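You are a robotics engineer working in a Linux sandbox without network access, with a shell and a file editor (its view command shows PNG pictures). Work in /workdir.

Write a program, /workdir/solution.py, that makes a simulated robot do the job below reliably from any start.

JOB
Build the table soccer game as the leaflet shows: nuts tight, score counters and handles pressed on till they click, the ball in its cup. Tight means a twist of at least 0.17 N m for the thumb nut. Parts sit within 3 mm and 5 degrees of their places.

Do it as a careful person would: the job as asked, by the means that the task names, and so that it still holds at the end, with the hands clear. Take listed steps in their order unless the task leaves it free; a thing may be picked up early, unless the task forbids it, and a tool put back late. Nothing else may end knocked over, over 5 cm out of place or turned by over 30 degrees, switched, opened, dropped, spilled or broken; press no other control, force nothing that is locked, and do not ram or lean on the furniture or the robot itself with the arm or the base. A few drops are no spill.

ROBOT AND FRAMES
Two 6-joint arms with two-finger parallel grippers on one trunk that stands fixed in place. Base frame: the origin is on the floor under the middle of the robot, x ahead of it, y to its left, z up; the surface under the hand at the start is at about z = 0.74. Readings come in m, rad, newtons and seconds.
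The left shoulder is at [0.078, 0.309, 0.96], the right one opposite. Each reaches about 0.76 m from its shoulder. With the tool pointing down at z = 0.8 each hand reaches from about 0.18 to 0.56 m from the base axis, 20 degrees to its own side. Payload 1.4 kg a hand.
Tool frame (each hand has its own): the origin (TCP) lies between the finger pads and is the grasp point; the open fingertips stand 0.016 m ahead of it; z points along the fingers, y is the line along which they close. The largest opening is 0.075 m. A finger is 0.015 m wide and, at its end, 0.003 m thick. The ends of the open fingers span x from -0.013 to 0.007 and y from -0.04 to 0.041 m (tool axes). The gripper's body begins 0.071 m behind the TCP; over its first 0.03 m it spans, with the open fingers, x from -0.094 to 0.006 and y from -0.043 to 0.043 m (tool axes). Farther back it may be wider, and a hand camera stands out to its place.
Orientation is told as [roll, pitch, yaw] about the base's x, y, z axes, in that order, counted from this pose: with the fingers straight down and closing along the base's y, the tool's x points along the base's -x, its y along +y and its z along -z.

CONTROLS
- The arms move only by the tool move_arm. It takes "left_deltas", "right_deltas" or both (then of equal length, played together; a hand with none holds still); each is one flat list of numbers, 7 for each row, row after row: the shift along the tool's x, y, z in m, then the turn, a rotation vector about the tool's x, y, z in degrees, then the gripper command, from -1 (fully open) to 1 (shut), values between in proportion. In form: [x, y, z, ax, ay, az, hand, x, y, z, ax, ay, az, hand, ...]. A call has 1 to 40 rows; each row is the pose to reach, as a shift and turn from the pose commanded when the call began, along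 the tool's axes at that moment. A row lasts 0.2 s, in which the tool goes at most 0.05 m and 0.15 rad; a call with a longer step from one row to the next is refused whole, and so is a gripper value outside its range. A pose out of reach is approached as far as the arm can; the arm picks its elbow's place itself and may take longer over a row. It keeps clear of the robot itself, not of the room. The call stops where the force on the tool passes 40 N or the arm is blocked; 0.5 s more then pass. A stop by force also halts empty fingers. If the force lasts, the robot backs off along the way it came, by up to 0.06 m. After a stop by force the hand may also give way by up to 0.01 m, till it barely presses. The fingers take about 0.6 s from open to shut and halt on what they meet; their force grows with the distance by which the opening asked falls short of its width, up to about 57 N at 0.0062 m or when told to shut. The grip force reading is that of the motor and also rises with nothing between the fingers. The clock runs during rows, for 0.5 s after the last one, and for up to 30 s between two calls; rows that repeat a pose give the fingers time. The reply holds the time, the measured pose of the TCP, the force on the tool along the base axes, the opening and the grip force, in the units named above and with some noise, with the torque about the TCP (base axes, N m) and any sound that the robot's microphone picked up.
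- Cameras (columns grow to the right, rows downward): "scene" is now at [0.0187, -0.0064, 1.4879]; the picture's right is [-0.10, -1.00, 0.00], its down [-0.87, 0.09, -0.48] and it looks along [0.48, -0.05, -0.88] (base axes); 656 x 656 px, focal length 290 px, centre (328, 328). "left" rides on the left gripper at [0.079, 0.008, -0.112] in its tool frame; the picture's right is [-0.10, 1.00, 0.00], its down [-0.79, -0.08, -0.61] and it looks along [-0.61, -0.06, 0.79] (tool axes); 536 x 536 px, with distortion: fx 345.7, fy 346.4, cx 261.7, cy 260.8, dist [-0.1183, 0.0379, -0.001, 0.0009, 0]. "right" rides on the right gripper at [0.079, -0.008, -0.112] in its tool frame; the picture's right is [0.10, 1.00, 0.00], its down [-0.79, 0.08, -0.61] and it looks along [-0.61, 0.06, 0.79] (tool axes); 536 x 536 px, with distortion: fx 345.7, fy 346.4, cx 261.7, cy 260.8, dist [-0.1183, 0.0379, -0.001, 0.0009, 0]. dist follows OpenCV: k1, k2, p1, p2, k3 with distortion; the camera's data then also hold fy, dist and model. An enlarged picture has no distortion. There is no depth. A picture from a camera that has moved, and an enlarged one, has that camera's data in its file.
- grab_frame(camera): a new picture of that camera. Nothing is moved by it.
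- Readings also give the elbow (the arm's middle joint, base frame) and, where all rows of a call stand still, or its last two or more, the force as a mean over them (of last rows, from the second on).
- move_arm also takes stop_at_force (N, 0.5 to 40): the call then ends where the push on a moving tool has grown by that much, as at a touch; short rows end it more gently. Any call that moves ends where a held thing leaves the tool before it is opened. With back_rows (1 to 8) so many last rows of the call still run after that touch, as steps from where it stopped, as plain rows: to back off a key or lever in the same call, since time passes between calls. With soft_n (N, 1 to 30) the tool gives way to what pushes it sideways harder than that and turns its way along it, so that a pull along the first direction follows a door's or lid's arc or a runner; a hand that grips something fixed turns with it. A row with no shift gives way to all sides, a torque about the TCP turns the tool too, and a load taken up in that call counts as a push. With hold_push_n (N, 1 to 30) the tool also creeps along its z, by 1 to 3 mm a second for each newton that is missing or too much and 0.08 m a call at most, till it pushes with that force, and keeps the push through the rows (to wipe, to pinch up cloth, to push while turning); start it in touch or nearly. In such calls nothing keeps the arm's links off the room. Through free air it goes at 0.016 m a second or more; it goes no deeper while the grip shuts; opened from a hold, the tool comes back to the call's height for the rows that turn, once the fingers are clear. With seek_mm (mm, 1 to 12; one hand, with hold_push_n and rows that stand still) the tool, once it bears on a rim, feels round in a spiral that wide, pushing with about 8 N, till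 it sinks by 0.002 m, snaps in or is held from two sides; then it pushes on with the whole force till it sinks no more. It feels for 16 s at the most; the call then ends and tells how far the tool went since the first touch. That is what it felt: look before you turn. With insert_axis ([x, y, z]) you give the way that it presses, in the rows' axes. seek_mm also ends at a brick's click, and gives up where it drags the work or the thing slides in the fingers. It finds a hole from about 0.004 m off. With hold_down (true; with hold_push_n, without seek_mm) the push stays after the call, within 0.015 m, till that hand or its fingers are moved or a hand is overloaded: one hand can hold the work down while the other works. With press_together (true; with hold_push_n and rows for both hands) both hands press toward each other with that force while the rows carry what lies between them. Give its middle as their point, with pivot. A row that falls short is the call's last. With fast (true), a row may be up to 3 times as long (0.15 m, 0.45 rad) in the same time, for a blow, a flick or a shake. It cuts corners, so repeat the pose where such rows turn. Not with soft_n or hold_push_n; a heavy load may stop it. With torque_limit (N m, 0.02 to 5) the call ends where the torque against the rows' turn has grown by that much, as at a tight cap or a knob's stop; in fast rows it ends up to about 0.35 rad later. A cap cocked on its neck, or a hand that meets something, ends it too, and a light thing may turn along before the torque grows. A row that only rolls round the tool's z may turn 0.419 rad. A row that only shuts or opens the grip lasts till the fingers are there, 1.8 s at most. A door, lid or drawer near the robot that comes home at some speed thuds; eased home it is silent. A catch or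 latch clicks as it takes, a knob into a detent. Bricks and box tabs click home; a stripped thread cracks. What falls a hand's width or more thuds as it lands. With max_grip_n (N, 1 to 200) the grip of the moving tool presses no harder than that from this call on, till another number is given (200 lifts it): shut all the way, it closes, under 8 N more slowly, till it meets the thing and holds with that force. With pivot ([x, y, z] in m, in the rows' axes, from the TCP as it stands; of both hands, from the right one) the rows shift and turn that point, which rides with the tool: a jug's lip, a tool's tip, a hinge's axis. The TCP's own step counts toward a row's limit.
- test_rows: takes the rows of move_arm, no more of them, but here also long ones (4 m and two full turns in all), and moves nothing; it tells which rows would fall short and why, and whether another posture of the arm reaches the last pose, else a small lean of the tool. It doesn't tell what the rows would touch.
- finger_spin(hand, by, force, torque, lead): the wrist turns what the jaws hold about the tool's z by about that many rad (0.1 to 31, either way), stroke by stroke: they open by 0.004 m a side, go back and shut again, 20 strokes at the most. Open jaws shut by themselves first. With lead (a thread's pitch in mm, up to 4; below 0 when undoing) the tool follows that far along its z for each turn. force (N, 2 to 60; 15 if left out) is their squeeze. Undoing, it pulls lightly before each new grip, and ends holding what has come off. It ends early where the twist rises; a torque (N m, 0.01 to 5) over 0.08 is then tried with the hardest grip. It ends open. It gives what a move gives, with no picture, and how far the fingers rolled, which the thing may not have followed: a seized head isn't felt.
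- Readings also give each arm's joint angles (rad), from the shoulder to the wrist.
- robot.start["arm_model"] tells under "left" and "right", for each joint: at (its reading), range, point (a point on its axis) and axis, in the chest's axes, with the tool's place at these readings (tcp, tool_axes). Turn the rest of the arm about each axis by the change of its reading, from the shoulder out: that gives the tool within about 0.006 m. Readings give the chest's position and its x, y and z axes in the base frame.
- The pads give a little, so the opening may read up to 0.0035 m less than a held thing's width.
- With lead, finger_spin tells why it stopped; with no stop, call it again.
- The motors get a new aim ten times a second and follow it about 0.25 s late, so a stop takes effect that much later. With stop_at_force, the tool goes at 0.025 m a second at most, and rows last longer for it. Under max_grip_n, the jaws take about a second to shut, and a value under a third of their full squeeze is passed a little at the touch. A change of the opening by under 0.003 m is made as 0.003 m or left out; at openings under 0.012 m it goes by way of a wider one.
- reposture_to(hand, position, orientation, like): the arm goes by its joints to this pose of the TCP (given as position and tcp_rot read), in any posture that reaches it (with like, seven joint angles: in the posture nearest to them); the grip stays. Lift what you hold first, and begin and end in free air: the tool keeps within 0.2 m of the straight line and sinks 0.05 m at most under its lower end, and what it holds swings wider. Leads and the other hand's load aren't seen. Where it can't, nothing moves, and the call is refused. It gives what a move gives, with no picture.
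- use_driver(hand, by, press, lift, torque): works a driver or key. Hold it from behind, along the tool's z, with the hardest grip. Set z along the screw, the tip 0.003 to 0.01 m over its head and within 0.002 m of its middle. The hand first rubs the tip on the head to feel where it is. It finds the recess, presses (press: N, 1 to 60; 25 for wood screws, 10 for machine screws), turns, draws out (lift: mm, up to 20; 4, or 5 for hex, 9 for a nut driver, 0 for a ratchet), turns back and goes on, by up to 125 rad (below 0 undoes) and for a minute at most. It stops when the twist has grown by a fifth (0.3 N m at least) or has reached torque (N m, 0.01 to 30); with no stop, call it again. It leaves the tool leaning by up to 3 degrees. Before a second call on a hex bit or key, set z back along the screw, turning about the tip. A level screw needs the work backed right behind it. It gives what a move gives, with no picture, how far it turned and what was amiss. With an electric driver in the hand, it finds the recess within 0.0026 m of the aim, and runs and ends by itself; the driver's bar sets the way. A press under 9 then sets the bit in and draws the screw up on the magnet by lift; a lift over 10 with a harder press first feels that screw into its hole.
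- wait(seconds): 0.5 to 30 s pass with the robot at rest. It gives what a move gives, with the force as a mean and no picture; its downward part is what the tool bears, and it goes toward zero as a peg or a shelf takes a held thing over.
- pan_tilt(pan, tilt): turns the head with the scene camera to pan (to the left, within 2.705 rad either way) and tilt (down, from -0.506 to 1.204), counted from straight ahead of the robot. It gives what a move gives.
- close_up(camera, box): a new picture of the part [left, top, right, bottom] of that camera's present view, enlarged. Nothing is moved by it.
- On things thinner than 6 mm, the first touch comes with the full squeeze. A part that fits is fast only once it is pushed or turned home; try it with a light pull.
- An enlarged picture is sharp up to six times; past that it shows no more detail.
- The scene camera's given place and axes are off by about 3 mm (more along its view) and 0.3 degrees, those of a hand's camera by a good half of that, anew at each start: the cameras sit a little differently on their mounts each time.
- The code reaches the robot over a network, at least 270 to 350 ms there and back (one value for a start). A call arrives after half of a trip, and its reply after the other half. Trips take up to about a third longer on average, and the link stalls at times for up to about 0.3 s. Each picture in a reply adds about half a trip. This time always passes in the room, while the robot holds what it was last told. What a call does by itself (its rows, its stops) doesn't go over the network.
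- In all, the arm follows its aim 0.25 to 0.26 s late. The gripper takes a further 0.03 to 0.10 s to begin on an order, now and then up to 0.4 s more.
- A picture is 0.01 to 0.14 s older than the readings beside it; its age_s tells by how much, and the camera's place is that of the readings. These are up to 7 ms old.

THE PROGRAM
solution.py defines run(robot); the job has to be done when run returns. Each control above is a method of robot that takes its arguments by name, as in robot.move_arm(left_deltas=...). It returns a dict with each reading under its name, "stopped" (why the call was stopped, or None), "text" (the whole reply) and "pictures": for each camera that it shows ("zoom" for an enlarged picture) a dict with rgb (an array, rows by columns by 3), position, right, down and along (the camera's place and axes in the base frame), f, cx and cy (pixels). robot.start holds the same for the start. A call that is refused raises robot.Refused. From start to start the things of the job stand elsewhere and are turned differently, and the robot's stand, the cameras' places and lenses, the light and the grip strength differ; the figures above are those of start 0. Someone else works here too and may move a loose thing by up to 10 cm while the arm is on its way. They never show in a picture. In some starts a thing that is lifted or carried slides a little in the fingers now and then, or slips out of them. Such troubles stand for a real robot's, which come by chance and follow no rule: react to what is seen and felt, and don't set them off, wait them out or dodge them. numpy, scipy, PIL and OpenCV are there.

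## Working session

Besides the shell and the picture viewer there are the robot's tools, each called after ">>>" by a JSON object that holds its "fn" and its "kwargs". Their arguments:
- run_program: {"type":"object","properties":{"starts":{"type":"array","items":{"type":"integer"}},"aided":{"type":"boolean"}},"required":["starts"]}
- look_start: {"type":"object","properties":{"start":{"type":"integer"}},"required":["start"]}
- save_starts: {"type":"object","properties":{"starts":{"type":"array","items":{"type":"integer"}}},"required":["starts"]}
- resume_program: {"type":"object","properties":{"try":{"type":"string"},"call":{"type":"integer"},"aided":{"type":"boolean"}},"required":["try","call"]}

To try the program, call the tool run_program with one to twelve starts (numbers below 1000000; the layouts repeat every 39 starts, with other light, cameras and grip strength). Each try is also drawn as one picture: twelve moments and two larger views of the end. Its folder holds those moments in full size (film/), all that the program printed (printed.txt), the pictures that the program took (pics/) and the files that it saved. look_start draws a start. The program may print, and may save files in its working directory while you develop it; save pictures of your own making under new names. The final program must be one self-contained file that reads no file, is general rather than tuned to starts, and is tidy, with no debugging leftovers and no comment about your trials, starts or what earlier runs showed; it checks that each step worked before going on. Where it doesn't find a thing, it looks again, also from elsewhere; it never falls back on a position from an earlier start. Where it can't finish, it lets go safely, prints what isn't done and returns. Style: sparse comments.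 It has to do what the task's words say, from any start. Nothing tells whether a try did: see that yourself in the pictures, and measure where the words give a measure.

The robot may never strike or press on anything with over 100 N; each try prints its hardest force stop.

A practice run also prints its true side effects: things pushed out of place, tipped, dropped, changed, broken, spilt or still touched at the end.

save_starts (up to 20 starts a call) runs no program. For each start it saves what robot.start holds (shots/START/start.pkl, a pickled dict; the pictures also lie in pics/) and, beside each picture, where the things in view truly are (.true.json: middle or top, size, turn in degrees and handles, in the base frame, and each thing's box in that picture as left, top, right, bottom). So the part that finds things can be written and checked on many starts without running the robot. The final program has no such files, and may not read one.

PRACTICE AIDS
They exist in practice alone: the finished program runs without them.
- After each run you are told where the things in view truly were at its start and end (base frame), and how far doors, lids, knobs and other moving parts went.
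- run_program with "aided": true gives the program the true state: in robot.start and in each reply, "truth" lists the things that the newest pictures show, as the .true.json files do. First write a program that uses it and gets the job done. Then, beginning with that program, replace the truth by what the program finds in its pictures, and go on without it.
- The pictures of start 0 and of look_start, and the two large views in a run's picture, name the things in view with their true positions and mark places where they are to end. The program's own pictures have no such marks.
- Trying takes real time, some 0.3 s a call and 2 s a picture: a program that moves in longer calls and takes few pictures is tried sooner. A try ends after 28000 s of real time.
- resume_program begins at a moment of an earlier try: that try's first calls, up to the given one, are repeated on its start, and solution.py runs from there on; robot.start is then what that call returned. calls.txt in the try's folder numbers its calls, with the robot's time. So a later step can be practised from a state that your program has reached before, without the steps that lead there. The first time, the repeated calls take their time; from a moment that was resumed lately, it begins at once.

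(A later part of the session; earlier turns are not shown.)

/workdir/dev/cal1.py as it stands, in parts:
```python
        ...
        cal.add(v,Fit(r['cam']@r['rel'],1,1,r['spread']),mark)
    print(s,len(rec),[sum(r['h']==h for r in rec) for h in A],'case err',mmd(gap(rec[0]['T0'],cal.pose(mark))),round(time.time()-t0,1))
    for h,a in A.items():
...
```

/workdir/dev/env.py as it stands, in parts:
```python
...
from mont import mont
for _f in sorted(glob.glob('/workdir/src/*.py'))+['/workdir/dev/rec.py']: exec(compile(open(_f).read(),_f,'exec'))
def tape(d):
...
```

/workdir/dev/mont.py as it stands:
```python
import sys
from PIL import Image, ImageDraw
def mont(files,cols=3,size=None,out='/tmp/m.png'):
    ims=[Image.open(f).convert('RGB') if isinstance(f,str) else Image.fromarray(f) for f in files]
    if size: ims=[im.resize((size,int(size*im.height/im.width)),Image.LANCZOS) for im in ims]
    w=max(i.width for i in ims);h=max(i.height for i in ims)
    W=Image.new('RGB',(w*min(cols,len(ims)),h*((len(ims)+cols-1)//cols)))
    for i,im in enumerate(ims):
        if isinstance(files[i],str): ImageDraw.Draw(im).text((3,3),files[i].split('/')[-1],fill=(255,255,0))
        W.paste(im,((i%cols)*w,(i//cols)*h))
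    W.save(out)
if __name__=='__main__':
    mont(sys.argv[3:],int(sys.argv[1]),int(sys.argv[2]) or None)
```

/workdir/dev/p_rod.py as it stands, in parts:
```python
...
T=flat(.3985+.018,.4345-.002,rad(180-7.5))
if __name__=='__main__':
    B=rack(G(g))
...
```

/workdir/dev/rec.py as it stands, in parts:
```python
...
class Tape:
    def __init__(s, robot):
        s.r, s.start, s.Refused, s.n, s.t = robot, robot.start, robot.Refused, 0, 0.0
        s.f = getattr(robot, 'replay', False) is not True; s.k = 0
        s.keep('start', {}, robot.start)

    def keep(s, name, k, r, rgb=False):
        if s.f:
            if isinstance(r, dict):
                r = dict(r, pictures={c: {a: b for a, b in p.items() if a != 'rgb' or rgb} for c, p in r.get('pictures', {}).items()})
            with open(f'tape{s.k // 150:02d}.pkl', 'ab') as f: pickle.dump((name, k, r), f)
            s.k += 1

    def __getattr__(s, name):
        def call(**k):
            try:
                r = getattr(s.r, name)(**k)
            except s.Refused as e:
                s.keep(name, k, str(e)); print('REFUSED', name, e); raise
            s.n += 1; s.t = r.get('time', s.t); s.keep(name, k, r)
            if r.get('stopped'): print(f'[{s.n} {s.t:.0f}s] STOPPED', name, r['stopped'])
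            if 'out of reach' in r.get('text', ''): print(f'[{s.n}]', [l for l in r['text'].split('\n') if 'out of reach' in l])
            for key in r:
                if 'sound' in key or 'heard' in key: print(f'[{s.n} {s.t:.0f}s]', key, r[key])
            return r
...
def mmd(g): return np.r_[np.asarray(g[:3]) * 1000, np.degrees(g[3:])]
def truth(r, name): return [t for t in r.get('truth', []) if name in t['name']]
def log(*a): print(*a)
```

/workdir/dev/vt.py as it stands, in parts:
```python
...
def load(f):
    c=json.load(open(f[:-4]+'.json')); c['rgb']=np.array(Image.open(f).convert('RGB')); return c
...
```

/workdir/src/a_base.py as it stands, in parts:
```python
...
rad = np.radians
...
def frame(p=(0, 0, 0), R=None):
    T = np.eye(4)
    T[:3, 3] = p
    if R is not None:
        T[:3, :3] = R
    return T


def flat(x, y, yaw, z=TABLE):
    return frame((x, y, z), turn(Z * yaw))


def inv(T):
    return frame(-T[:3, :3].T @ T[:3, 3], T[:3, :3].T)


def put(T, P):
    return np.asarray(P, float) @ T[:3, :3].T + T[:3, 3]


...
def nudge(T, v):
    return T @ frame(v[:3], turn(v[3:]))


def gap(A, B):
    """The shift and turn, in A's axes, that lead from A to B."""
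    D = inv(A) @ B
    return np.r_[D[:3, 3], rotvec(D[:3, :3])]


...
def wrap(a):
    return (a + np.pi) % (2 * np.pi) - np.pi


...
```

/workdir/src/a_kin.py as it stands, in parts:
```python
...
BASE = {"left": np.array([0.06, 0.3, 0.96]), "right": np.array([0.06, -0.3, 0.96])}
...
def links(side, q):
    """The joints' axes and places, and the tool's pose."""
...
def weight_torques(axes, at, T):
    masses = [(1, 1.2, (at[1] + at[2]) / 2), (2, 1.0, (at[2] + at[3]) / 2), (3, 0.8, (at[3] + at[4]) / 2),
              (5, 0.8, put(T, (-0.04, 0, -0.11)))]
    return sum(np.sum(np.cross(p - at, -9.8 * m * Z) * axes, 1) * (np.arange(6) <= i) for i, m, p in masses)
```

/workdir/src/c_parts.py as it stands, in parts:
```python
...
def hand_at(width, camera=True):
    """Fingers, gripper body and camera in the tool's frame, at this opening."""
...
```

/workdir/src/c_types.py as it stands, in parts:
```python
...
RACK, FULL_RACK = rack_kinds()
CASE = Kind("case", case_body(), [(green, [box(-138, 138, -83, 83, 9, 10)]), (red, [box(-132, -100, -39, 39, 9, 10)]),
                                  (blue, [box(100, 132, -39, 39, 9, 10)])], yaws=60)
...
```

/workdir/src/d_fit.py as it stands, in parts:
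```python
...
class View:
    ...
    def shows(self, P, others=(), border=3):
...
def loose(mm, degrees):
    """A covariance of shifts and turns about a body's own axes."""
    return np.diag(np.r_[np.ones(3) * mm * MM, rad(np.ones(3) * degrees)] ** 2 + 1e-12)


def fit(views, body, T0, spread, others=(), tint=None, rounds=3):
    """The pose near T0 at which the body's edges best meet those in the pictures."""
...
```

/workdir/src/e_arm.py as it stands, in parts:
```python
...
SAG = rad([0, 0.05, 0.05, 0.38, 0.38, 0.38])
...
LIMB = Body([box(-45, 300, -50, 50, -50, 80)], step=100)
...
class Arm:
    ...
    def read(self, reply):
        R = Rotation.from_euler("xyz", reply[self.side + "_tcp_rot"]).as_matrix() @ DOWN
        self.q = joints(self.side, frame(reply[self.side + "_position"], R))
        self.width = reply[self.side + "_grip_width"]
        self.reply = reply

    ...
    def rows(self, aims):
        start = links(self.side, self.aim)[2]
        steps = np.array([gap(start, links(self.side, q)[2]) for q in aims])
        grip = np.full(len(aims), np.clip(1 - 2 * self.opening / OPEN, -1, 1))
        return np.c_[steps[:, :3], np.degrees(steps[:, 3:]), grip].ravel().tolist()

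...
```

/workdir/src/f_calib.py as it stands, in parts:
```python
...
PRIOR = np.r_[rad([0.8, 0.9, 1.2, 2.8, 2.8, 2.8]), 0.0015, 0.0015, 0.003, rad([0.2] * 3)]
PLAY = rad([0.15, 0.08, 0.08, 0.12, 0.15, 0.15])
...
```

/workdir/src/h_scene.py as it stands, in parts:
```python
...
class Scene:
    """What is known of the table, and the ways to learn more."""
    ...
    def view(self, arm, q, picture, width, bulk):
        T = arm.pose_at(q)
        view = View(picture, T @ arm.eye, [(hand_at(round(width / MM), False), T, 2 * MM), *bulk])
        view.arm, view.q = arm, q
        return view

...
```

>>> {"fn": "run_program", "kwargs": {"starts": [0,3,6,10,13,15,16,26]}}

```text
start 0: the program ran to its end; ended at 147 s after 64 calls; force stops 0; side effects: none; picture: runs/013_start0/film.png
truly, at the start (base frame, m): soccer game case middle [0.509, -0.195, 0.781], turned -90.0 degrees; red defense rod middle [0.52, 0.379, 0.776], turned -87.0 degrees; blue attack rod middle [0.514, 0.289, 0.776], turned -95.0 degrees; red attack rod middle [0.524, 0.424, 0.776], turned -95.0 degrees; blue defense rod middle [0.517, 0.334, 0.776], turned -87.0 degrees; goal middle [0.298, -0.094, 0.76], turned 92.0 degrees; side rail middle [0.505, -0.058, 0.746], turned -95.0 degrees; goal middle [0.376, -0.514, 0.76], turned 162.0 degrees; side rail middle [0.504, -0.417, 0.746], turned -93.0 degrees; rod handle middle [0.347, 0.053, 0.75], turned 179.0 degrees; thumb nut middle [0.551, 0.213, 0.746], turned 43.0 degrees; rod handle middle [0.39, 0.025, 0.75], turned 0.0 degrees; thumb nut middle [0.473, 0.196, 0.746], turned -85.0 degrees; rod handle middle [0.468, 0.054, 0.75], turned -172.0 degrees; thumb nut middle [0.299, 0.194, 0.746], turned 44.0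 degrees; rod handle middle [0.51, 0.025, 0.75], turned 0.0 degrees
truly, at the end (base frame, m): soccer game case middle [0.509, -0.195, 0.781], turned -90.0 degrees; red defense rod middle [0.52, 0.379, 0.776], turned -87.0 degrees; blue attack rod middle [0.514, 0.289, 0.776], turned -95.0 degrees; red attack rod middle [0.524, 0.424, 0.776], turned -95.0 degrees; blue defense rod middle [0.517, 0.334, 0.776], turned -87.0 degrees; goal middle [0.298, -0.094, 0.76], turned 92.0 degrees; side rail middle [0.505, -0.058, 0.746], turned -95.0 degrees; goal middle [0.376, -0.514, 0.76], turned 162.0 degrees; side rail middle [0.504, -0.417, 0.746], turned -93.0 degrees; small ball middle [0.631, -0.369, 0.751], turned -8.0 degrees; rod handle middle [0.347, 0.053, 0.75], turned 179.0 degrees; thumb nut middle [0.551, 0.213, 0.746], turned 43.0 degrees; rod handle middle [0.39, 0.025, 0.75], turned 0.0 degrees; thumb nut middle [0.473, 0.196, 0.746], turned -85.0 degrees; rod handle middle [0.468, 0.054, 0.75], turned -172.0 degrees; thumb nut middle [0.299, 0.194, 0.746], turned 44.0 degrees
right case [-0.92 -7.2  -5.16 -0.93  0.43 -0.16] 0.9 589
right case [-4.2   4.42 -3.22  0.49  0.01  0.36] 0.93 899
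right case [-0.71 -1.42  2.48  0.35 -0.05 -0.36] 0.94 649
right case [ 0.05  0.03 -0.03  0.06  0.08  0.25] 0.91 693
right case [ 0.07 -1.8  -0.54 -0.15  0.07 -0.16] 0.92 921
right case [1.74 2.37 1.2  0.4  0.04 0.13] 0.85 573
right case [ 1.26 -0.9   2.03  0.32  0.04 -0.35] 0.92 663
[ 0.05 -0.59  0.78  0.72  1.67  0.58] [ 0.69 -2.36 -0.17 -0.4   0.01 -0.03] [ 502.2  -188.91    0.5 ] 33.4
7 64.5
left case [ -4.28 -24.82   7.5   -0.48  -0.94  -4.17] 0.89 744
left rack [ 5.98  0.35 -6.61  0.29 -1.44  0.16] 0.77 683
left rack [-5.68  6.42 -3.17  1.56  0.1   0.19] 0.78 532
left rack [ 9.6  -2.54 -4.98 -0.47 -0.65  0.42] 0.73 734
left case [ 0.3  -8.09 10.2  -1.08  0.14 -0.02] 0.81 475
left rack [ 1.31 -1.52 -0.39  0.4   0.31  0.03] 0.75 758
left case [-1.28 -4.93  8.76 -0.79  0.29  0.34] 0.9 640
left rack [ 0.11  2.97 -1.67  1.04 -0.37  0.4 ] 0.76 750
left rack [ 0.2   1.93 -1.67  0.4  -0.46 -0.12] 0.74 657
[ 0.92 -0.89  0.84  0.11 -3.07  2.44] [-0.38 -0.84 -1.04 -0.17 -0.06 -0.04] [ 504.41 -198.03   -0.54] [528.33 351.95  85.61] 117.5
[-1.12 -0.59  0.78  0.72  1.66  0.71] [ 0.5  -2.44 -0.12 -0.4   0.03 -0.  ]
6 142.1

start 3: the program ran to its end; ended at 150 s after 65 calls; force stops 0; side effects: none; picture: runs/013_start3/film.png
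truly, at the start (base frame, m): soccer game case middle [0.517, -0.105, 0.781], turned -91.0 degrees; red defense rod middle [0.488, 0.501, 0.776], turned -95.0 degrees; blue attack rod middle [0.492, 0.411, 0.776], turned -101.0 degrees; red attack rod middle [0.486, 0.546, 0.776], turned -101.0 degrees; blue defense rod middle [0.49, 0.456, 0.776], turned -95.0 degrees; goal middle [0.56, -0.438, 0.76], turned -9.0 degrees; side rail middle [0.537, 0.335, 0.746], turned 86.0 degrees; goal middle [0.73, -0.227, 0.76], turned 98.0 degrees; side rail middle [0.504, -0.369, 0.746], turned -91.0 degrees; small ball middle [0.643, -0.251, 0.751], turned -67.0 degrees; rod handle middle [0.387, 0.149, 0.75], turned 156.0 degrees; thumb nut middle [0.674, 0.025, 0.746], turned 85.0 degrees; rod handle middle [0.45, 0.138, 0.75], turned -8.0 degrees; thumb nut middle [0.383, 0.031, 0.746], turned -43.0 degrees; rod handle middle [0.454, 0.043, 0.75], turned -158.0 degrees; thumb nut middle [0.554, 0.224, 0.746], turned 75.0 degrees
truly, at the end (base frame, m): soccer game case middle [0.517, -0.105, 0.781], turned -91.0 degrees; red defense rod middle [0.488, 0.501, 0.776], turned -95.0 degrees; blue attack rod middle [0.492, 0.411, 0.776], turned -101.0 degrees; red attack rod middle [0.486, 0.546, 0.776], turned -101.0 degrees; blue defense rod middle [0.49, 0.456, 0.776], turned -95.0 degrees; goal middle [0.56, -0.438, 0.76], turned -9.0 degrees; side rail middle [0.537, 0.335, 0.746], turned 86.0 degrees; goal middle [0.73, -0.227, 0.76], turned 98.0 degrees; side rail middle [0.504, -0.369, 0.746], turned -91.0 degrees; small ball middle [0.643, -0.251, 0.751], turned -67.0 degrees; rod handle middle [0.387, 0.149, 0.75], turned 156.0 degrees; thumb nut middle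 [0.674, 0.025, 0.746], turned 85.0 degrees; rod handle middle [0.45, 0.138, 0.75], turned -8.0 degrees; thumb nut middle [0.383, 0.031, 0.746], turned -43.0 degrees; rod handle middle [0.454, 0.043, 0.75], turned -158.0 degrees; thumb nut middle [0.554, 0.224, 0.746], turned 75.0 degrees
right case [-1.7  -1.64 -2.75 -0.26  0.12 -0.21] 0.89 765
right case [ 0.47 -2.43  3.53 -0.34 -0.02 -0.23] 0.9 658
right case [-2.32 -1.11 -0.72 -0.24  0.07 -0.03] 0.93 947
right case [2.05 0.77 2.06 0.02 0.01 0.18] 0.89 655
right case [ 0.44 -1.46 -0.11 -0.23 -0.02 -0.12] 0.96 708
right case [-0.73 -0.84  0.37  0.19 -0.07 -0.28] 0.92 689
right case [-1.12  1.87  0.43  0.15  0.04  0.37] 0.94 798
[ 0.04 -0.7   0.68 -0.84  0.13 -0.78] [ 2.02 -1.96 -0.08  0.11 -0.04 -0.12] [ 517.43 -103.2    -1.13] 38.7
6 64.0
left case [  9.01 -12.44   4.88  -0.28   1.17   0.21] 0.89 601
left rack [ 2.59 -0.07 -3.05  0.55 -1.26  0.03] 0.71 662
left rack [-5.26  0.87 -2.67  0.37  0.42 -0.21] 0.73 499
left case [-0.48 -1.61  2.08  0.08  0.15 -0.08] 0.93 630
left rack [ 2.35  1.03  0.74 -0.02 -0.37  0.01] 0.76 540
left rack [-1.04 -0.02 -2.91  0.25  0.24 -0.13] 0.7 665
left rack [ 1.15  0.67 -1.74  0.23  0.16  0.16] 0.7 746
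left rack [ 2.09  2.03  0.01  0.04 -0.32  0.3 ] 0.71 476
left case [ 0.95 -0.81  2.21 -0.22 -0.01  0.21] 0.91 647
[-0.43 -0.19 -1.01 -2.81 -2.7  -1.93] [-0.27 -0.62 -1.83  0.04  0.03  0.05] [ 523.29 -117.72   -2.83] [521.69 470.84  91.31] 116.4
[-1.76 -0.73  0.71 -0.84  0.13 -0.69] [ 1.9  -2.02 -0.06  0.1  -0.02 -0.1 ]
7 145.9

start 6: the program ran to its end; ended at 153 s after 64 calls; force stops 0; side effects: none; picture: runs/013_start6/film.png
truly, at the start (base frame, m): soccer game case middle [0.509, -0.245, 0.781], turned -90.0 degrees; red defense rod middle [0.608, 0.341, 0.776], turned -46.0 degrees; blue attack rod middle [0.572, 0.258, 0.776], turned -52.0 degrees; red attack rod middle [0.626, 0.382, 0.776], turned -52.0 degrees; blue defense rod middle [0.59, 0.3, 0.776], turned -46.0 degrees; goal middle [0.394, -0.507, 0.76], turned 161.0 degrees; side rail middle [0.511, 0.157, 0.746], turned -91.0 degrees; goal middle [0.451, -0.403, 0.76], turned -103.0 degrees; side rail middle [0.611, -0.527, 0.746], turned 102.0 degrees; small ball middle [0.581, -0.39, 0.751], turned -150.0 degrees; rod handle middle [0.351, -0.075, 0.75], turned 179.0 degrees; thumb nut middle [0.386, 0.072, 0.746], turned 44.0 degrees; rod handle middle [0.369, 0.006, 0.75], turned -5.0 degrees; thumb nut middle [0.302, -0.102, 0.746], turned 39.0 degrees; rod handle middle [0.416, -0.091, 0.75], turned -163.0 degrees; thumb nut middle [0.471, -0.078, 0.746], turned -178.0 degrees
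truly, at the end (base frame, m): soccer game case middle [0.509, -0.245, 0.781], turned -90.0 degrees; red defense rod middle [0.608, 0.341, 0.776], turned -46.0 degrees; blue attack rod middle [0.572, 0.258, 0.776], turned -52.0 degrees; red attack rod middle [0.626, 0.382, 0.776], turned -52.0 degrees; blue defense rod middle [0.59, 0.3, 0.776], turned -46.0 degrees; goal middle [0.394, -0.507, 0.76], turned 161.0 degrees; side rail middle [0.511, 0.157, 0.746], turned -91.0 degrees; goal middle [0.451, -0.403, 0.76], turned -103.0 degrees; side rail middle [0.611, -0.527, 0.746], turned 102.0 degrees; small ball middle [0.581, -0.39, 0.751], turned -150.0 degrees; rod handle middle [0.351, -0.075, 0.75], turned 179.0 degrees; thumb nut middle [0.386, 0.072, 0.746], turned 44.0 degrees; rod handle middle [0.369, 0.006, 0.75], turned -5.0 degrees; thumb nut middle [0.302, -0.102, 0.746], turned 39.0 degrees; rod handle middle [0.416, -0.091, 0.75], turned -163.0 degrees; thumb nut middle [0.471, -0.078, 0.746], turned -178.0 degrees
right case [ 1.4   4.6  -1.44  0.09  0.02  0.12] 0.92 711
right case [ 0.96 -4.16 -0.42 -0.57  0.02 -0.33] 0.83 551
right case [-1.19  0.2  -0.02  0.1   0.47  0.12] 0.95 913
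right case [-0.87 -1.44  0.44  0.12  0.03 -0.21] 0.94 724
right case [-0.13 -2.76 -1.6  -0.48 -0.01 -0.36] 0.9 718
right case [-0.42  1.3   0.3   0.04 -0.01  0.08] 0.91 659
right case [0.18 0.46 1.72 0.08 0.05 0.02] 0.9 646
[-0.05 -0.26 -0.36 -3.06  1.36 -0.33] [ 0.15  0.73  3.03 -0.23 -0.01 -0.02] [ 523.15 -240.44    0.3 ] 32.7
8 70.6
left case [ 5.7  -6.92  5.89  0.24 -1.12 -2.14] 0.87 639
left rack [-0.78 -0.98 -2.82  0.57 -0.07  0.34] 0.67 570
left rack [ 0.13  2.63 -2.51  0.57  0.2  -0.09] 0.72 487
left rack [ 1.65  1.61  0.42  0.04 -0.17 -0.  ] 0.72 481
left rack [-0.96 -3.45 -1.27 -0.19  0.59 -0.09] 0.7 653
left rack [ 1.93  0.86  0.67 -0.06 -0.28  0.37] 0.79 473
left case [ 2.73  0.21  3.99 -0.23  0.07  0.21] 0.86 645
left rack [ 1.92  1.76 -1.    0.27 -0.18  0.29] 0.72 699
left rack [ 2.    0.41 -1.33 -0.04 -0.18  0.02] 0.74 583
[-0.4  -0.8  -0.5  -2.82  1.4   2.5 ] [-1.15 -0.05 -1.57  0.03 -0.08 -0.02] [ 523.97 -245.68   -0.23] [626.73 316.24  66.29] 127.0
[-0.71 -0.24 -0.39 -3.05  1.36 -0.2 ] [-0.06  0.71  3.1  -0.23  0.02  0.02]
4 149.2

start 10: the program ran to its end; ended at 159 s after 64 calls; force stops 0; side effects: none; picture: runs/013_start10/film.png
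truly, at the start (base frame, m): soccer game case middle [0.504, -0.216, 0.781], turned -90.0 degrees; red defense rod middle [0.501, 0.38, 0.776], turned -84.0 degrees; blue attack rod middle [0.503, 0.29, 0.776], turned -92.0 degrees; red attack rod middle [0.5, 0.425, 0.776], turned -92.0 degrees; blue defense rod middle [0.502, 0.335, 0.776], turned -84.0 degrees; goal middle [0.423, -0.366, 0.76], turned -166.0 degrees; side rail middle [0.532, 0.228, 0.746], turned 92.0 degrees; goal middle [0.509, -0.07, 0.76], turned -15.0 degrees; side rail middle [0.579, -0.488, 0.746], turned 111.0 degrees; small ball middle [0.372, -0.427, 0.751], turned 142.0 degrees; rod handle middle [0.434, 0.109, 0.75], turned 171.0 degrees; thumb nut middle [0.327, 0.125, 0.746], turned 70.0 degrees; rod handle middle [0.334, 0.037, 0.75], turned 24.0 degrees; thumb nut middle [0.527, 0.177, 0.746], turned 170.0 degrees; rod handle middle [0.414, 0.028, 0.75], turned -174.0 degrees; thumb nut middle [0.722, 0.046, 0.746], turned -111.0 degrees
truly, at the end (base frame, m): soccer game case middle [0.504, -0.216, 0.781], turned -90.0 degrees; red defense rod middle [0.501, 0.38, 0.776], turned -84.0 degrees; blue attack rod middle [0.503, 0.29, 0.776], turned -92.0 degrees; red attack rod middle [0.5, 0.425, 0.776], turned -92.0 degrees; blue defense rod middle [0.502, 0.335, 0.776], turned -84.0 degrees; goal middle [0.423, -0.366, 0.76], turned -166.0 degrees; side rail middle [0.532, 0.228, 0.746], turned 92.0 degrees; goal middle [0.509, -0.07, 0.76], turned -15.0 degrees; side rail middle [0.579, -0.488, 0.746], turned 111.0 degrees; small ball middle [0.372, -0.427, 0.751], turned 142.0 degrees; rod handle middle [0.434, 0.109, 0.75], turned 171.0 degrees; thumb nut middle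 [0.327, 0.125, 0.746], turned 70.0 degrees; thumb nut middle [0.527, 0.177, 0.746], turned 170.0 degrees; rod handle middle [0.414, 0.028, 0.75], turned -174.0 degrees; thumb nut middle [0.722, 0.046, 0.746], turned -111.0 degrees; rod handle middle [0.578, -0.013, 0.75], turned 2.0 degrees
right case [-0.21 -4.39 -1.31 -0.63 -0.34 -0.54] 0.89 593
right case [-3.06  3.91 -0.9   0.23  0.25  0.37] 0.95 733
right case [-1.58 -2.64  0.35 -0.03  0.01 -0.23] 0.93 644
right case [ 0.43  3.52 -0.25  0.35  0.09  0.26] 0.84 555
right case [-1.41 -1.79 -1.34 -0.23  0.3  -0.18] 0.93 939
right case [-1.68  1.19 -1.25 -0.15  0.19  0.27] 0.92 932
right case [-0.16  0.65  1.95  0.07  0.05  0.12] 0.89 659
[ 0.06 -0.28 -0.41 -4.76  1.41 -0.82] [ 1.06 -1.98  1.08 -0.11  0.1   0.03] [ 524.57 -209.81    0.83] 34.7
8 70.4
left case [-29.05 -18.7    9.41  -2.09   2.05   0.83] 0.88 674
left rack [ 2.75  3.32 -5.89  0.36 -1.96  0.28] 0.73 676
left rack [-5.48  2.75  0.64  0.73  0.06 -0.09] 0.74 494
left rack [ 0.23 -0.5  -2.88  0.75 -0.14  0.12] 0.69 637
left case [-3.66 -5.23  6.95 -0.64  0.19 -0.61] 0.9 649
left rack [ 8.44  0.61 -1.32 -0.05 -1.1   0.44] 0.7 473
left rack [-3.19  0.03 -3.23  0.24  0.52 -0.36] 0.75 703
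left rack [ 3.07  1.39 -2.76  0.05 -0.17  0.28] 0.67 700
left case [-1.55 -6.88  8.48 -0.92  0.13 -0.39] 0.85 619
[ 2.54 -0.23 -0.41  0.24 -1.11 -3.41] [ 0.14  0.06 -0.72 -0.1   0.11  0.1 ] [ 521.97 -197.95    2.21] [513.14 376.41  92.9 ] 130.8
[ 1.53 -0.31 -0.37 -4.78  1.41 -0.92] [ 1.13 -1.94  1.05 -0.1   0.09  0.02]
5 154.2

start 13: the program ran to its end; ended at 151 s after 64 calls; force stops 0; side effects: none; picture: runs/013_start13/film.png
truly, at the start (base frame, m): soccer game case middle [0.524, -0.162, 0.781], turned -91.0 degrees; red defense rod middle [0.494, 0.432, 0.776], turned -87.0 degrees; blue attack rod middle [0.486, 0.342, 0.776], turned -96.0 degrees; red attack rod middle [0.498, 0.477, 0.776], turned -96.0 degrees; blue defense rod middle [0.49, 0.387, 0.776], turned -87.0 degrees; goal middle [0.291, -0.067, 0.76], turned 79.0 degrees; side rail middle [0.74, 0.271, 0.746], turned -88.0 degrees; goal middle [0.433, -0.339, 0.76], turned 30.0 degrees; side rail middle [0.548, -0.399, 0.746], turned 91.0 degrees; small ball middle [0.322, -0.356, 0.751], turned -92.0 degrees; rod handle middle [0.311, 0.109, 0.75], turned 148.0 degrees; thumb nut middle [0.378, 0.129, 0.746], turned -60.0 degrees; rod handle middle [0.314, 0.025, 0.75], turned 24.0 degrees; thumb nut middle [0.425, -0.019, 0.746], turned 122.0 degrees; rod handle middle [0.447, 0.094, 0.75], turned 180.0 degrees; thumb nut middle [0.691, -0.02, 0.746], turned -105.0 degrees
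truly, at the end (base frame, m): soccer game case middle [0.524, -0.162, 0.781], turned -91.0 degrees; red defense rod middle [0.494, 0.432, 0.776], turned -87.0 degrees; blue attack rod middle [0.486, 0.342, 0.776], turned -96.0 degrees; red attack rod middle [0.498, 0.477, 0.776], turned -96.0 degrees; blue defense rod middle [0.49, 0.387, 0.776], turned -87.0 degrees; goal middle [0.291, -0.067, 0.76], turned 79.0 degrees; side rail middle [0.74, 0.271, 0.746], turned -88.0 degrees; goal middle [0.433, -0.339, 0.76], turned 30.0 degrees; side rail middle [0.548, -0.399, 0.746], turned 91.0 degrees; small ball middle [0.322, -0.356, 0.751], turned -92.0 degrees; rod handle middle [0.311, 0.109, 0.75], turned 148.0 degrees; thumb nut middle [0.378, 0.129, 0.746], turned -60.0 degrees; thumb nut middle [0.425, -0.019, 0.746], turned 122.0 degrees; rod handle middle [0.447, 0.094, 0.75], turned 180.0 degrees; thumb nut middle [0.691, -0.02, 0.746], turned -105.0 degrees; rod handle middle [0.499, 0.11, 0.75], turned -1.0 degrees
right case [-1.   -2.63 -1.54 -0.63  0.2  -0.24] 0.85 543
right case [-4.58  5.4  -0.93  0.07  0.06  0.28] 0.94 744
right case [-0.79  0.91  2.37  0.41  0.1  -0.05] 0.87 641
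right case [-0.98 -1.74 -0.58 -0.14  0.15 -0.2 ] 0.91 922
right case [1.5  2.57 0.75 0.29 0.11 0.15] 0.8 535
right case [-0.76 -1.31 -0.23  0.06  0.05 -0.22] 0.87 564
right case [-1.07 -1.19  0.82  0.12 -0.02 -0.15] 0.89 621
[ 0.05 -0.36  0.6   0.52  0.38  0.22] [ 1.61 -3.49 -0.69 -0.23 -0.01 -0.08] [ 519.27 -160.36   -1.02] 33.8
7 62.7
left case [-0.5  -6.97  7.01 -1.37  1.66  0.87] 0.87 609
left rack [-3.36  0.72  3.95 -0.18 -0.33  0.44] 0.78 645
left rack [ 0.39  1.02 -3.43  0.24 -0.63 -0.02] 0.74 653
left case [-2.02 -2.81  4.1  -0.76  0.32 -0.15] 0.91 653
left rack [ 1.37  0.37 -4.25  0.4  -0.02 -0.  ] 0.77 798
left rack [ 3.05  2.57 -2.65  0.18 -0.65 -0.04] 0.72 720
left case [-0.49 -3.43  6.28 -0.82  0.24 -0.25] 0.89 807
left rack [ 1.54  3.05 -3.33  0.56 -0.89  0.04] 0.75 704
left rack [-4.33 -0.64 -2.55  0.23  0.44 -0.22] 0.76 521
[-0.08 -0.29 -0.12  1.4   1.47 -1.73] [-1.69 -1.25  0.11 -0.05  0.02  0.1 ] [ 519.05 -158.95   -0.95] [497.76 413.37  85.06] 118.8
[ 0.23 -0.32  0.53  0.56  0.38  0.12] [ 1.7  -3.52 -0.6  -0.23 -0.03 -0.1 ]
6 146.1

start 15: the program ran to its end; ended at 157 s after 66 calls; force stops 0; side effects: none; picture: runs/013_start15/film.png
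truly, at the start (base frame, m): soccer game case middle [0.51, -0.156, 0.781], turned 92.0 degrees; red defense rod middle [0.6, 0.41, 0.776], turned -85.0 degrees; blue attack rod middle [0.592, 0.321, 0.776], turned -95.0 degrees; red attack rod middle [0.604, 0.455, 0.776], turned -95.0 degrees; blue defense rod middle [0.596, 0.366, 0.776], turned -85.0 degrees; goal middle [0.504, -0.553, 0.76], turned 6.0 degrees; side rail middle [0.492, 0.219, 0.746], turned -96.0 degrees; goal middle [0.494, -0.496, 0.76], turned 10.0 degrees; side rail middle [0.469, -0.436, 0.746], turned -94.0 degrees; small ball middle [0.414, -0.352, 0.751], turned -108.0 degrees; rod handle middle [0.426, 0.116, 0.75], turned -160.0 degrees; thumb nut middle [0.297, 0.161, 0.746], turned 117.0 degrees; rod handle middle [0.341, -0.008, 0.75], turned -18.0 degrees; thumb nut middle [0.368, 0.333, 0.746], turned -65.0 degrees; rod handle middle [0.451, 0.022, 0.75], turned 156.0 degrees; rod handle middle [0.506, 0.006, 0.75], turned -11.0 degrees
truly, at the end (base frame, m): soccer game case middle [0.51, -0.156, 0.781], turned 92.0 degrees; red defense rod middle [0.6, 0.41, 0.776], turned -85.0 degrees; blue attack rod middle [0.592, 0.321, 0.776], turned -95.0 degrees; red attack rod middle [0.604, 0.455, 0.776], turned -95.0 degrees; blue defense rod middle [0.596, 0.366, 0.776], turned -85.0 degrees; goal middle [0.504, -0.553, 0.76], turned 6.0 degrees; side rail middle [0.492, 0.219, 0.746], turned -96.0 degrees; goal middle [0.494, -0.496, 0.76], turned 10.0 degrees; side rail middle [0.469, -0.436, 0.746], turned -94.0 degrees; small ball middle [0.414, -0.352, 0.751], turned -108.0 degrees; rod handle middle [0.426, 0.116, 0.75], turned -160.0 degrees; thumb nut middle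 [0.297, 0.161, 0.746], turned 117.0 degrees; rod handle middle [0.341, -0.008, 0.75], turned -18.0 degrees; thumb nut middle [0.368, 0.333, 0.746], turned -65.0 degrees; rod handle middle [0.451, 0.022, 0.75], turned 156.0 degrees; rod handle middle [0.506, 0.006, 0.75], turned -11.0 degrees
right case [-4.69  0.68  0.99  0.58 -0.91 -0.39] 0.86 554
right case [ 5.62  4.03 -0.44 -0.12 -0.59 -0.27] 0.95 732
right case [-0.07  4.2  -3.6   0.65 -0.22 -0.44] 0.85 550
right case [ 2.07 -1.47  0.06 -0.1  -0.09  0.06] 0.9 641
right case [ 2.52 -0.33 -1.21  0.36 -0.26  0.22] 0.95 914
right case [ 1.29 -0.67 -1.14  0.29 -0.11  0.24] 0.91 891
right case [ 0.13 -2.21  2.74 -0.33 -0.09 -0.02] 0.89 652
[-0.01 -0.12 -0.26 -1.5  -2.39 -1.96] [-2.25 -1.71  0.06 -0.14 -0.08  0.06] [ 516.97 -161.42 -178.69] 36.1
8 73.4
left case [17.19  6.31  4.16  0.69 -0.05 -1.58] 0.93 760
left rack [ 0.69  0.22 -6.74  0.89 -1.11  0.05] 0.74 646
left rack [-2.11  0.06  1.35  0.28 -0.16  0.01] 0.77 526
left rack [ 3.03 -0.11 -3.23 -0.26  0.37  0.05] 0.76 717
left case [ 0.26  4.45  7.24  0.56  0.27 -0.49] 0.86 514
left rack [ 2.41 -0.61 -2.43 -0.03 -0.18  0.2 ] 0.73 710
left case [ 0.83  4.35  7.91  0.68 -0.23 -0.16] 0.91 672
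left rack [ 0.12  2.14 -1.67  0.29 -0.46  0.34] 0.78 775
left case [-0.61  4.81  7.64  0.92 -0.11 -0.02] 0.88 651
[ 1.4  -0.42 -0.63 -0.33 -1.83  0.83] [-0.29  0.33  0.33  0.13  0.02  0.03] [ 514.35 -153.26 -177.73] [612.19 393.25  85.47] 128.5
[ 1.02 -0.14 -0.25 -1.51 -2.39 -2.03] [-2.19 -1.74  0.06 -0.13 -0.09  0.05]
6 153.8

start 16: the program ran to its end; ended at 152 s after 67 calls; force stops 0; side effects: none; picture: runs/013_start16/film.png
truly, at the start (base frame, m): soccer game case middle [0.531, -0.077, 0.781], turned -87.0 degrees; red defense rod middle [0.465, 0.519, 0.776], turned -139.0 degrees; blue attack rod middle [0.474, 0.429, 0.776], turned -139.0 degrees; red attack rod middle [0.461, 0.563, 0.776], turned -139.0 degrees; blue defense rod middle [0.47, 0.474, 0.776], turned -139.0 degrees; goal middle [0.306, -0.097, 0.76], turned -73.0 degrees; side rail middle [0.589, 0.352, 0.746], turned -91.0 degrees; goal middle [0.351, -0.257, 0.76], turned -8.0 degrees; side rail middle [0.59, -0.28, 0.746], turned -93.0 degrees; small ball middle [0.465, -0.387, 0.751], turned -31.0 degrees; rod handle middle [0.302, 0.105, 0.75], turned 176.0 degrees; thumb nut middle [0.349, 0.179, 0.746], turned -83.0 degrees; rod handle middle [0.404, 0.168, 0.75], turned -3.0 degrees; thumb nut middle [0.538, 0.231, 0.746], turned 44.0 degrees; rod handle middle [0.471, 0.206, 0.75], turned 174.0 degrees; thumb nut middle [0.364, 0.293, 0.746], turned 53.0 degrees
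truly, at the end (base frame, m): soccer game case middle [0.531, -0.077, 0.781], turned -87.0 degrees; red defense rod middle [0.465, 0.519, 0.776], turned -139.0 degrees; blue attack rod middle [0.474, 0.429, 0.776], turned -139.0 degrees; red attack rod middle [0.461, 0.563, 0.776], turned -139.0 degrees; blue defense rod middle [0.47, 0.474, 0.776], turned -139.0 degrees; goal middle [0.306, -0.097, 0.76], turned -73.0 degrees; side rail middle [0.589, 0.352, 0.746], turned -91.0 degrees; goal middle [0.351, -0.257, 0.76], turned -8.0 degrees; side rail middle [0.59, -0.28, 0.746], turned -93.0 degrees; small ball middle [0.465, -0.387, 0.751], turned -31.0 degrees; rod handle middle [0.302, 0.105, 0.75], turned 176.0 degrees; thumb nut middle [0.349, 0.179, 0.746], turned -83.0 degrees; rod handle middle [0.404, 0.168, 0.75], turned -3.0 degrees; thumb nut middle [0.538, 0.231, 0.746], turned 44.0 degrees; rod handle middle [0.471, 0.206, 0.75], turned 174.0 degrees; thumb nut middle [0.364, 0.293, 0.746], turned 53.0 degrees
right case [-1.26 -7.43 -5.01 -0.81  0.17 -0.63] 0.81 541
right case [-5.21  2.17  0.28  0.35 -0.14  0.35] 0.94 741
right case [-2.62  1.93  0.19  0.32  0.03  0.03] 0.91 605
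right case [-0.88 -1.79 -0.78 -0.09  0.09 -0.2 ] 0.94 918
right case [ 1.32  2.11  2.79  0.56  0.1  -0.08] 0.85 596
right case [-0.95 -1.74 -0.81  0.13  0.17 -0.4 ] 0.87 613
right case [-1.17  1.63 -0.38  0.16  0.07  0.28] 0.94 803
[ 0.   -0.41  0.46 -0.95  2.16  0.31] [-0.67 -0.71 -1.04 -0.2  -0.01  0.02] [530.86 -68.57   4.25] 36.4
8 68.8
left case [  3.99 -17.65   5.76  -0.8    0.53  -1.04] 0.9 596
left rack [-1.48  0.6  -3.85  0.11 -0.39  0.23] 0.72 760
left case [-2.01 -0.93  3.51 -0.21  0.34  0.05] 0.92 636
left rack [ 4.34  2.17  0.26  0.24 -0.74  0.11] 0.73 533
left rack [-0.72 -0.38 -2.04  0.37  0.57 -0.26] 0.76 784
left rack [ 1.08  0.99 -1.77  0.3   0.07  0.15] 0.71 687
left case [ 0.45 -1.89  3.19 -0.39  0.06  0.02] 0.9 811
left rack [ 1.99  1.24  1.05  0.1  -0.58  0.23] 0.71 575
left rack [ 1.21  1.49 -2.16  0.47 -0.68  0.02] 0.67 616
[ 0.14 -0.38 -0.48 -1.37 -0.31 -0.66] [-1.04 -0.24  0.54 -0.02 -0.19 -0.09] [536.29 -80.02   2.91] [487.41 498.86  95.11] 123.5
[-1.37 -0.42  0.47 -0.95  2.16  0.34] [-0.7  -0.76 -1.02 -0.2  -0.01  0.03]
6 149.0

start 26: the program ran to its end; ended at 158 s after 66 calls; force stops 0; side effects: none; picture: runs/013_start26/film.png
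truly, at the start (base frame, m): soccer game case middle [0.46, -0.186, 0.781], turned 80.0 degrees; red defense rod middle [0.459, 0.368, 0.776], turned -43.0 degrees; blue attack rod middle [0.437, 0.281, 0.776], turned -52.0 degrees; red attack rod middle [0.47, 0.412, 0.776], turned -52.0 degrees; blue defense rod middle [0.448, 0.325, 0.776], turned -43.0 degrees; goal middle [0.288, -0.39, 0.76], turned 174.0 degrees; side rail middle [0.42, 0.2, 0.746], turned -90.0 degrees; goal middle [0.557, -0.369, 0.76], turned 108.0 degrees; side rail middle [0.465, -0.517, 0.746], turned -92.0 degrees; small ball middle [0.412, -0.342, 0.751], turned 27.0 degrees; rod handle middle [0.249, 0.003, 0.75], turned 172.0 degrees; thumb nut middle [0.624, 0.137, 0.746], turned -24.0 degrees; rod handle middle [0.305, 0.04, 0.75], turned 10.0 degrees; thumb nut middle [0.353, 0.153, 0.746], turned -58.0 degrees; rod handle middle [0.409, 0.053, 0.75], turned 173.0 degrees; thumb nut middle [0.416, 0.13, 0.746], turned 176.0 degrees
truly, at the end (base frame, m): soccer game case middle [0.46, -0.186, 0.781], turned 80.0 degrees; red defense rod middle [0.459, 0.368, 0.776], turned -43.0 degrees; blue attack rod middle [0.437, 0.281, 0.776], turned -52.0 degrees; red attack rod middle [0.47, 0.412, 0.776], turned -52.0 degrees; blue defense rod middle [0.448, 0.325, 0.776], turned -43.0 degrees; goal middle [0.288, -0.39, 0.76], turned 174.0 degrees; side rail middle [0.42, 0.2, 0.746], turned -90.0 degrees; goal middle [0.557, -0.369, 0.76], turned 108.0 degrees; side rail middle [0.465, -0.517, 0.746], turned -92.0 degrees; small ball middle [0.412, -0.342, 0.751], turned 27.0 degrees; rod handle middle [0.249, 0.003, 0.75], turned 172.0 degrees; thumb nut middle [0.624,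 0.137, 0.746], turned -24.0 degrees; rod handle middle [0.305, 0.04, 0.75], turned 10.0 degrees; thumb nut middle [0.353, 0.153, 0.746], turned -58.0 degrees; rod handle middle [0.409, 0.053, 0.75], turned 173.0 degrees; thumb nut middle [0.416, 0.13, 0.746], turned 176.0 degrees
right case [  4.85 -15.25   1.54  -2.04   2.52   1.03] 0.94 641
right case [ 1.06  4.75 -0.74  0.78  0.42 -0.49] 0.91 661
right case [ 1.43 -1.79 -0.63 -0.3  -0.23  0.22] 0.95 910
right case [ 0.31  0.32  1.62 -0.22 -0.09 -0.43] 0.93 763
right case [ 0.73  1.51 -2.69  0.21 -0.28 -0.11] 0.96 1045
right case [-1.16 -2.41  2.6  -0.45 -0.01  0.09] 0.87 653
right case [-0.15  1.39  0.9  -0.05  0.04 -0.27] 0.94 622
[ 0.06 -0.04  0.58  2.26  2.05  4.77] [ 0.58 -3.62 -2.04 -0.1  -0.02 -0.07] [ 445.24 -181.28  170.2 ] 37.4
6 65.0
left case [-23.89  16.33   5.87   0.31   1.4   -3.76] 0.89 732
left rack [ 4.32 -6.56 -1.98  0.49 -0.78  0.15] 0.68 580
left rack [-3.47  2.34 -0.32  0.82  0.05 -0.16] 0.72 510
left case [ 0.36  3.55  4.33  0.29 -0.13 -0.02] 0.9 643
left rack [ 3.54  4.42 -2.77  0.29 -0.41  0.17] 0.78 562
left rack [-1.09 -1.   -2.08  0.65  0.11 -0.11] 0.77 703
left rack [ 0.42 -1.2  -2.27  0.11  0.49  0.37] 0.71 703
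left case [-0.92  2.09  5.09  0.42  0.17  0.16] 0.87 523
left rack [ 2.71  3.68 -2.74  0.26 -0.6   0.44] 0.71 618
[-1.26 -0.4   0.03 -3.32 -2.78  2.11] [-0.4   1.94 -2.96 -0.11  0.08  0.07] [ 451.89 -205.01  166.87] [480.8  322.19  73.48] 117.6
[-3.4  -0.03  0.57  2.25  2.04  4.92] [ 0.31 -3.64 -1.99 -0.1   0.01 -0.03]
8 155.2
```

```bash
cd /workdir/dev && python3 - <<'E'
p='/workdir/dev/rec.py'; s=open(p).read()
s=s.replace("def log(*a): print(*a)\n","""_TAPE = [None]
def log(*a):
    t = _TAPE[0]
    if t is not None and t.f:
        with open('log.txt', 'a') as f: print(f'[{t.n} {t.t:.0f}s]', *a, file=f)
    else: print(*a)
""").replace("        s.keep('start', {}, robot.start)","        s.keep('start', {}, robot.start); _TAPE[0] = s")
s=s.replace("print('REFUSED'","log('REFUSED'").replace("print(f'[{s.n} {s.t:.0f}s] STOPPED'","log('STOPPED'").replace("print(f'[{s.n}]', [l","log([l").replace("print(f'[{s.n} {s.t:.0f}s]', key","log(key")
open(p,'w').write(s)
E
cat >> env.py <<'E'
class Fake:
    replay=True
    class Refused(Exception): pass
    def __init__(s,start): s.start=start
def survey(d):
    T=tape(d); S=Scene(Fake(T[0][2])); D=pickle.load(open(d+'/survey.pkl','rb'))
    for a,e in zip(S.arms,D['errors']): a.errors=e
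    S.album=[(S.left if s=='left' else S.right,q,p,w,[(B,T,g) for B,(T,g) in zip((hand_at(75),LIMB,LIMB),b)]) for s,q,p,w,b in D['album']]
    return S,D['places']
E
cat > sights.py <<'E'
from env import *
out={}
for d in sorted(glob.glob('/workdir/runs/013_*')):
    S,places=survey(d); rows=[]
    for shot in S.album:
        v=S.view(*shot)
        for m,K in enumerate((CASE,FULL_RACK)):
            B=flat(*places[m])
            if v.shows(put(B,K.body.p[::20])).mean()<0.4: continue
            f=fit([v],K.body,B,loose(4,1)); 
            if f.score>0.62 and f.count>300: rows.append((shot[0].side,shot[1],inv(v.pose)@f.pose,f.spread,m))
    out[d.split('start')[-1]]=dict(rows=rows,mount=[a.mount for a in S.arms],errors=[a.errors for a in S.arms],places=places); print(d,len(rows))
pickle.dump(out,open('/workdir/dev/sights.pkl','wb'))
E
OMP_NUM_THREADS=1 python3 sights.py; cat > ba.py <<'E'
from env import *
from scipy.optimize import least_squares
D=pickle.load(open('sights.pkl','rb'))
TR={'0':(.509,-.195,0),'3':(.517,-.105,-1),'6':(.509,-.245,0),'10':(.504,-.216,0),'13':(.524,-.162,-1),'15':(.51,-.156,182),'16':(.531,-.077,3),'26':(.46,-.186,170)}
def solve(d,extra,sig,glob=None):
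    n=12+len(sig); pre=[]
    for side,q,seen,spread,m in d['rows']:
        axes,at,T=links(side,q); tq=weight_torques(axes,at,T); k=0 if side=='left' else 1
        B=T@d['mount'][k]@seen; J=np.c_[np.cross(axes,B[:3,3]-at)@B[:3,:3],axes@B[:3,:3]].T*PLAY
        pre.append((k,side,q,tq,seen,m,np.linalg.inv(np.linalg.cholesky(J@J.T+4*spread+loose(.15,.03)))))
    def res(x,raw=False):
        r=[];rr=[]
        for k,side,q,tq,seen,m,W in pre:
            e=x[k*n:(k+1)*n]; dq,base=extra(e[12:],q,tq,side)
            T=links(side,q+e[:6]+SAG*tq+dq)[2]
            if base is not None: F=frame(BASE[side]); T=nudge(F,base)@inv(F)@T
            g=gap(flat(*x[2*n+3*m:2*n+3*m+3]),T@nudge(d['mount'][k],e[6:12])@seen); r.append(W@g); rr.append(mmd(g))
        if raw: return np.array(rr)
        return np.r_[np.concatenate(r),x[:2*n]/np.tile(np.r_[PRIOR,sig],2)]
    x0=np.r_[d['errors'][0],np.zeros(len(sig)),d['errors'][1],np.zeros(len(sig)),np.concatenate(d['places'])]
    s=least_squares(res,x0,x_scale=np.r_[np.tile(np.r_[PRIOR,sig],2),np.full(6,.01)],max_nfev=6)
    return s,res(s.x,True),n
def report(name,extra,sig,unit=57.3):
    print('==',name); tot=0
    for k,d in D.items():
        s,rr,n=solve(d,extra,sig); tot+=2*s.cost
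        c=s.x[2*n:2*n+3]; t=TR[k]
        print(k,'chi',round(2*s.cost/rr.size,2),'rms',np.sqrt((rr**2).mean(0)),'L',s.x[12:n]*unit,'R',s.x[n+12:2*n]*unit,'case err',np.round([(c[0]-t[0])*1e3,(c[1]-t[1])*1e3,np.degrees(wrap(c[2]-rad(t[2])))],1))
    print(tot)
if __name__=='__main__':
    report('none',lambda e,q,tq,side:(0,None),[])
    report('sag',lambda e,q,tq,side:(np.r_[0,e[0],e[1],e[2],e[2],e[2]]*tq,None),rad([.15,.15,.5]))
E
OMP_NUM_THREADS=1 python3 ba.py
```

```text
/workdir/runs/013_start0 20
/workdir/runs/013_start10 21
/workdir/runs/013_start13 22
/workdir/runs/013_start15 21
/workdir/runs/013_start16 20
/workdir/runs/013_start26 21
/workdir/runs/013_start3 20
/workdir/runs/013_start6 18
== none
0 chi 3.37 rms [1.88 2.63 3.46 0.47 0.45 0.2 ] L [] R [] case err [-4.5 -2.8 -0.4]
10 chi 2.16 rms [1.73 1.87 2.44 0.39 0.48 0.23] L [] R [] case err [17.9 18.3  2.1]
13 chi 1.92 rms [1.31 1.82 2.12 0.43 0.4  0.18] L [] R [] case err [-4.9  2.7  0.1]
15 chi 2.94 rms [1.34 2.03 2.97 0.35 0.35 0.19] L [] R [] case err [4.  2.6 0.3]
16 chi 1.52 rms [1.17 1.43 1.73 0.26 0.4  0.19] L [] R [] case err [ 5.3 -3.1  0. ]
26 chi 2.33 rms [2.06 2.07 2.19 0.33 0.27 0.22] L [] R [] case err [ -8.2 -20.2  -3.2]
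3 chi 1.16 rms [1.16 1.31 1.63 0.18 0.27 0.17] L [] R [] case err [  6.1 -12.3  -1.8]
6 chi 0.9 rms [1.05 1.16 1.48 0.17 0.23 0.17] L [] R [] case err [15.  -0.9 -0.2]
2011.5639142297614
== sag
0 chi 2.71 rms [1.69 2.28 2.66 0.41 0.43 0.21] L [ 0.12  0.5  -0.61] R [-0.04  0.15 -0.35] case err [-4.2 -1.2 -0.3]
10 chi 1.73 rms [1.5  1.56 1.8  0.32 0.46 0.22] L [ 0.06  0.53 -0.76] R [-0.04  0.08 -0.25] case err [18.5 18.7  2.2]
13 chi 1.61 rms [1.21 1.64 1.64 0.4  0.38 0.19] L [ 0.06  0.42 -0.68] R [-0.04  0.12 -0.25] case err [-4.3  3.3  0.2]
15 chi 2.84 rms [1.28 2.1  2.96 0.34 0.34 0.19] L [-0.03  0.18 -0.25] R [-0.04  0.09 -0.42] case err [4.5 2.6 0.3]
16 chi 1.41 rms [1.17 1.36 1.54 0.25 0.39 0.18] L [ 0.02  0.32 -0.5 ] R [-0.01  0.11 -0.13] case err [ 5.5 -2.9  0. ]
26 chi 2.02 rms [2.05 1.85 1.51 0.3  0.31 0.22] L [ 0.07  0.25 -0.18] R [-0.06  0.14 -0.06] case err [ -7.2 -18.8  -3. ]
3 chi 1.05 rms [1.01 1.25 1.43 0.16 0.27 0.17] L [ 0.03  0.19 -0.27] R [-0.05  0.07 -0.12] case err [  6.5 -11.4  -1.7]
6 chi 0.86 rms [1.03 1.19 1.39 0.16 0.22 0.17] L [-0.    0.16 -0.2 ] R [-0.02  0.08 -0.24] case err [15.5 -0.7 -0.2]
1755.367464911059
```

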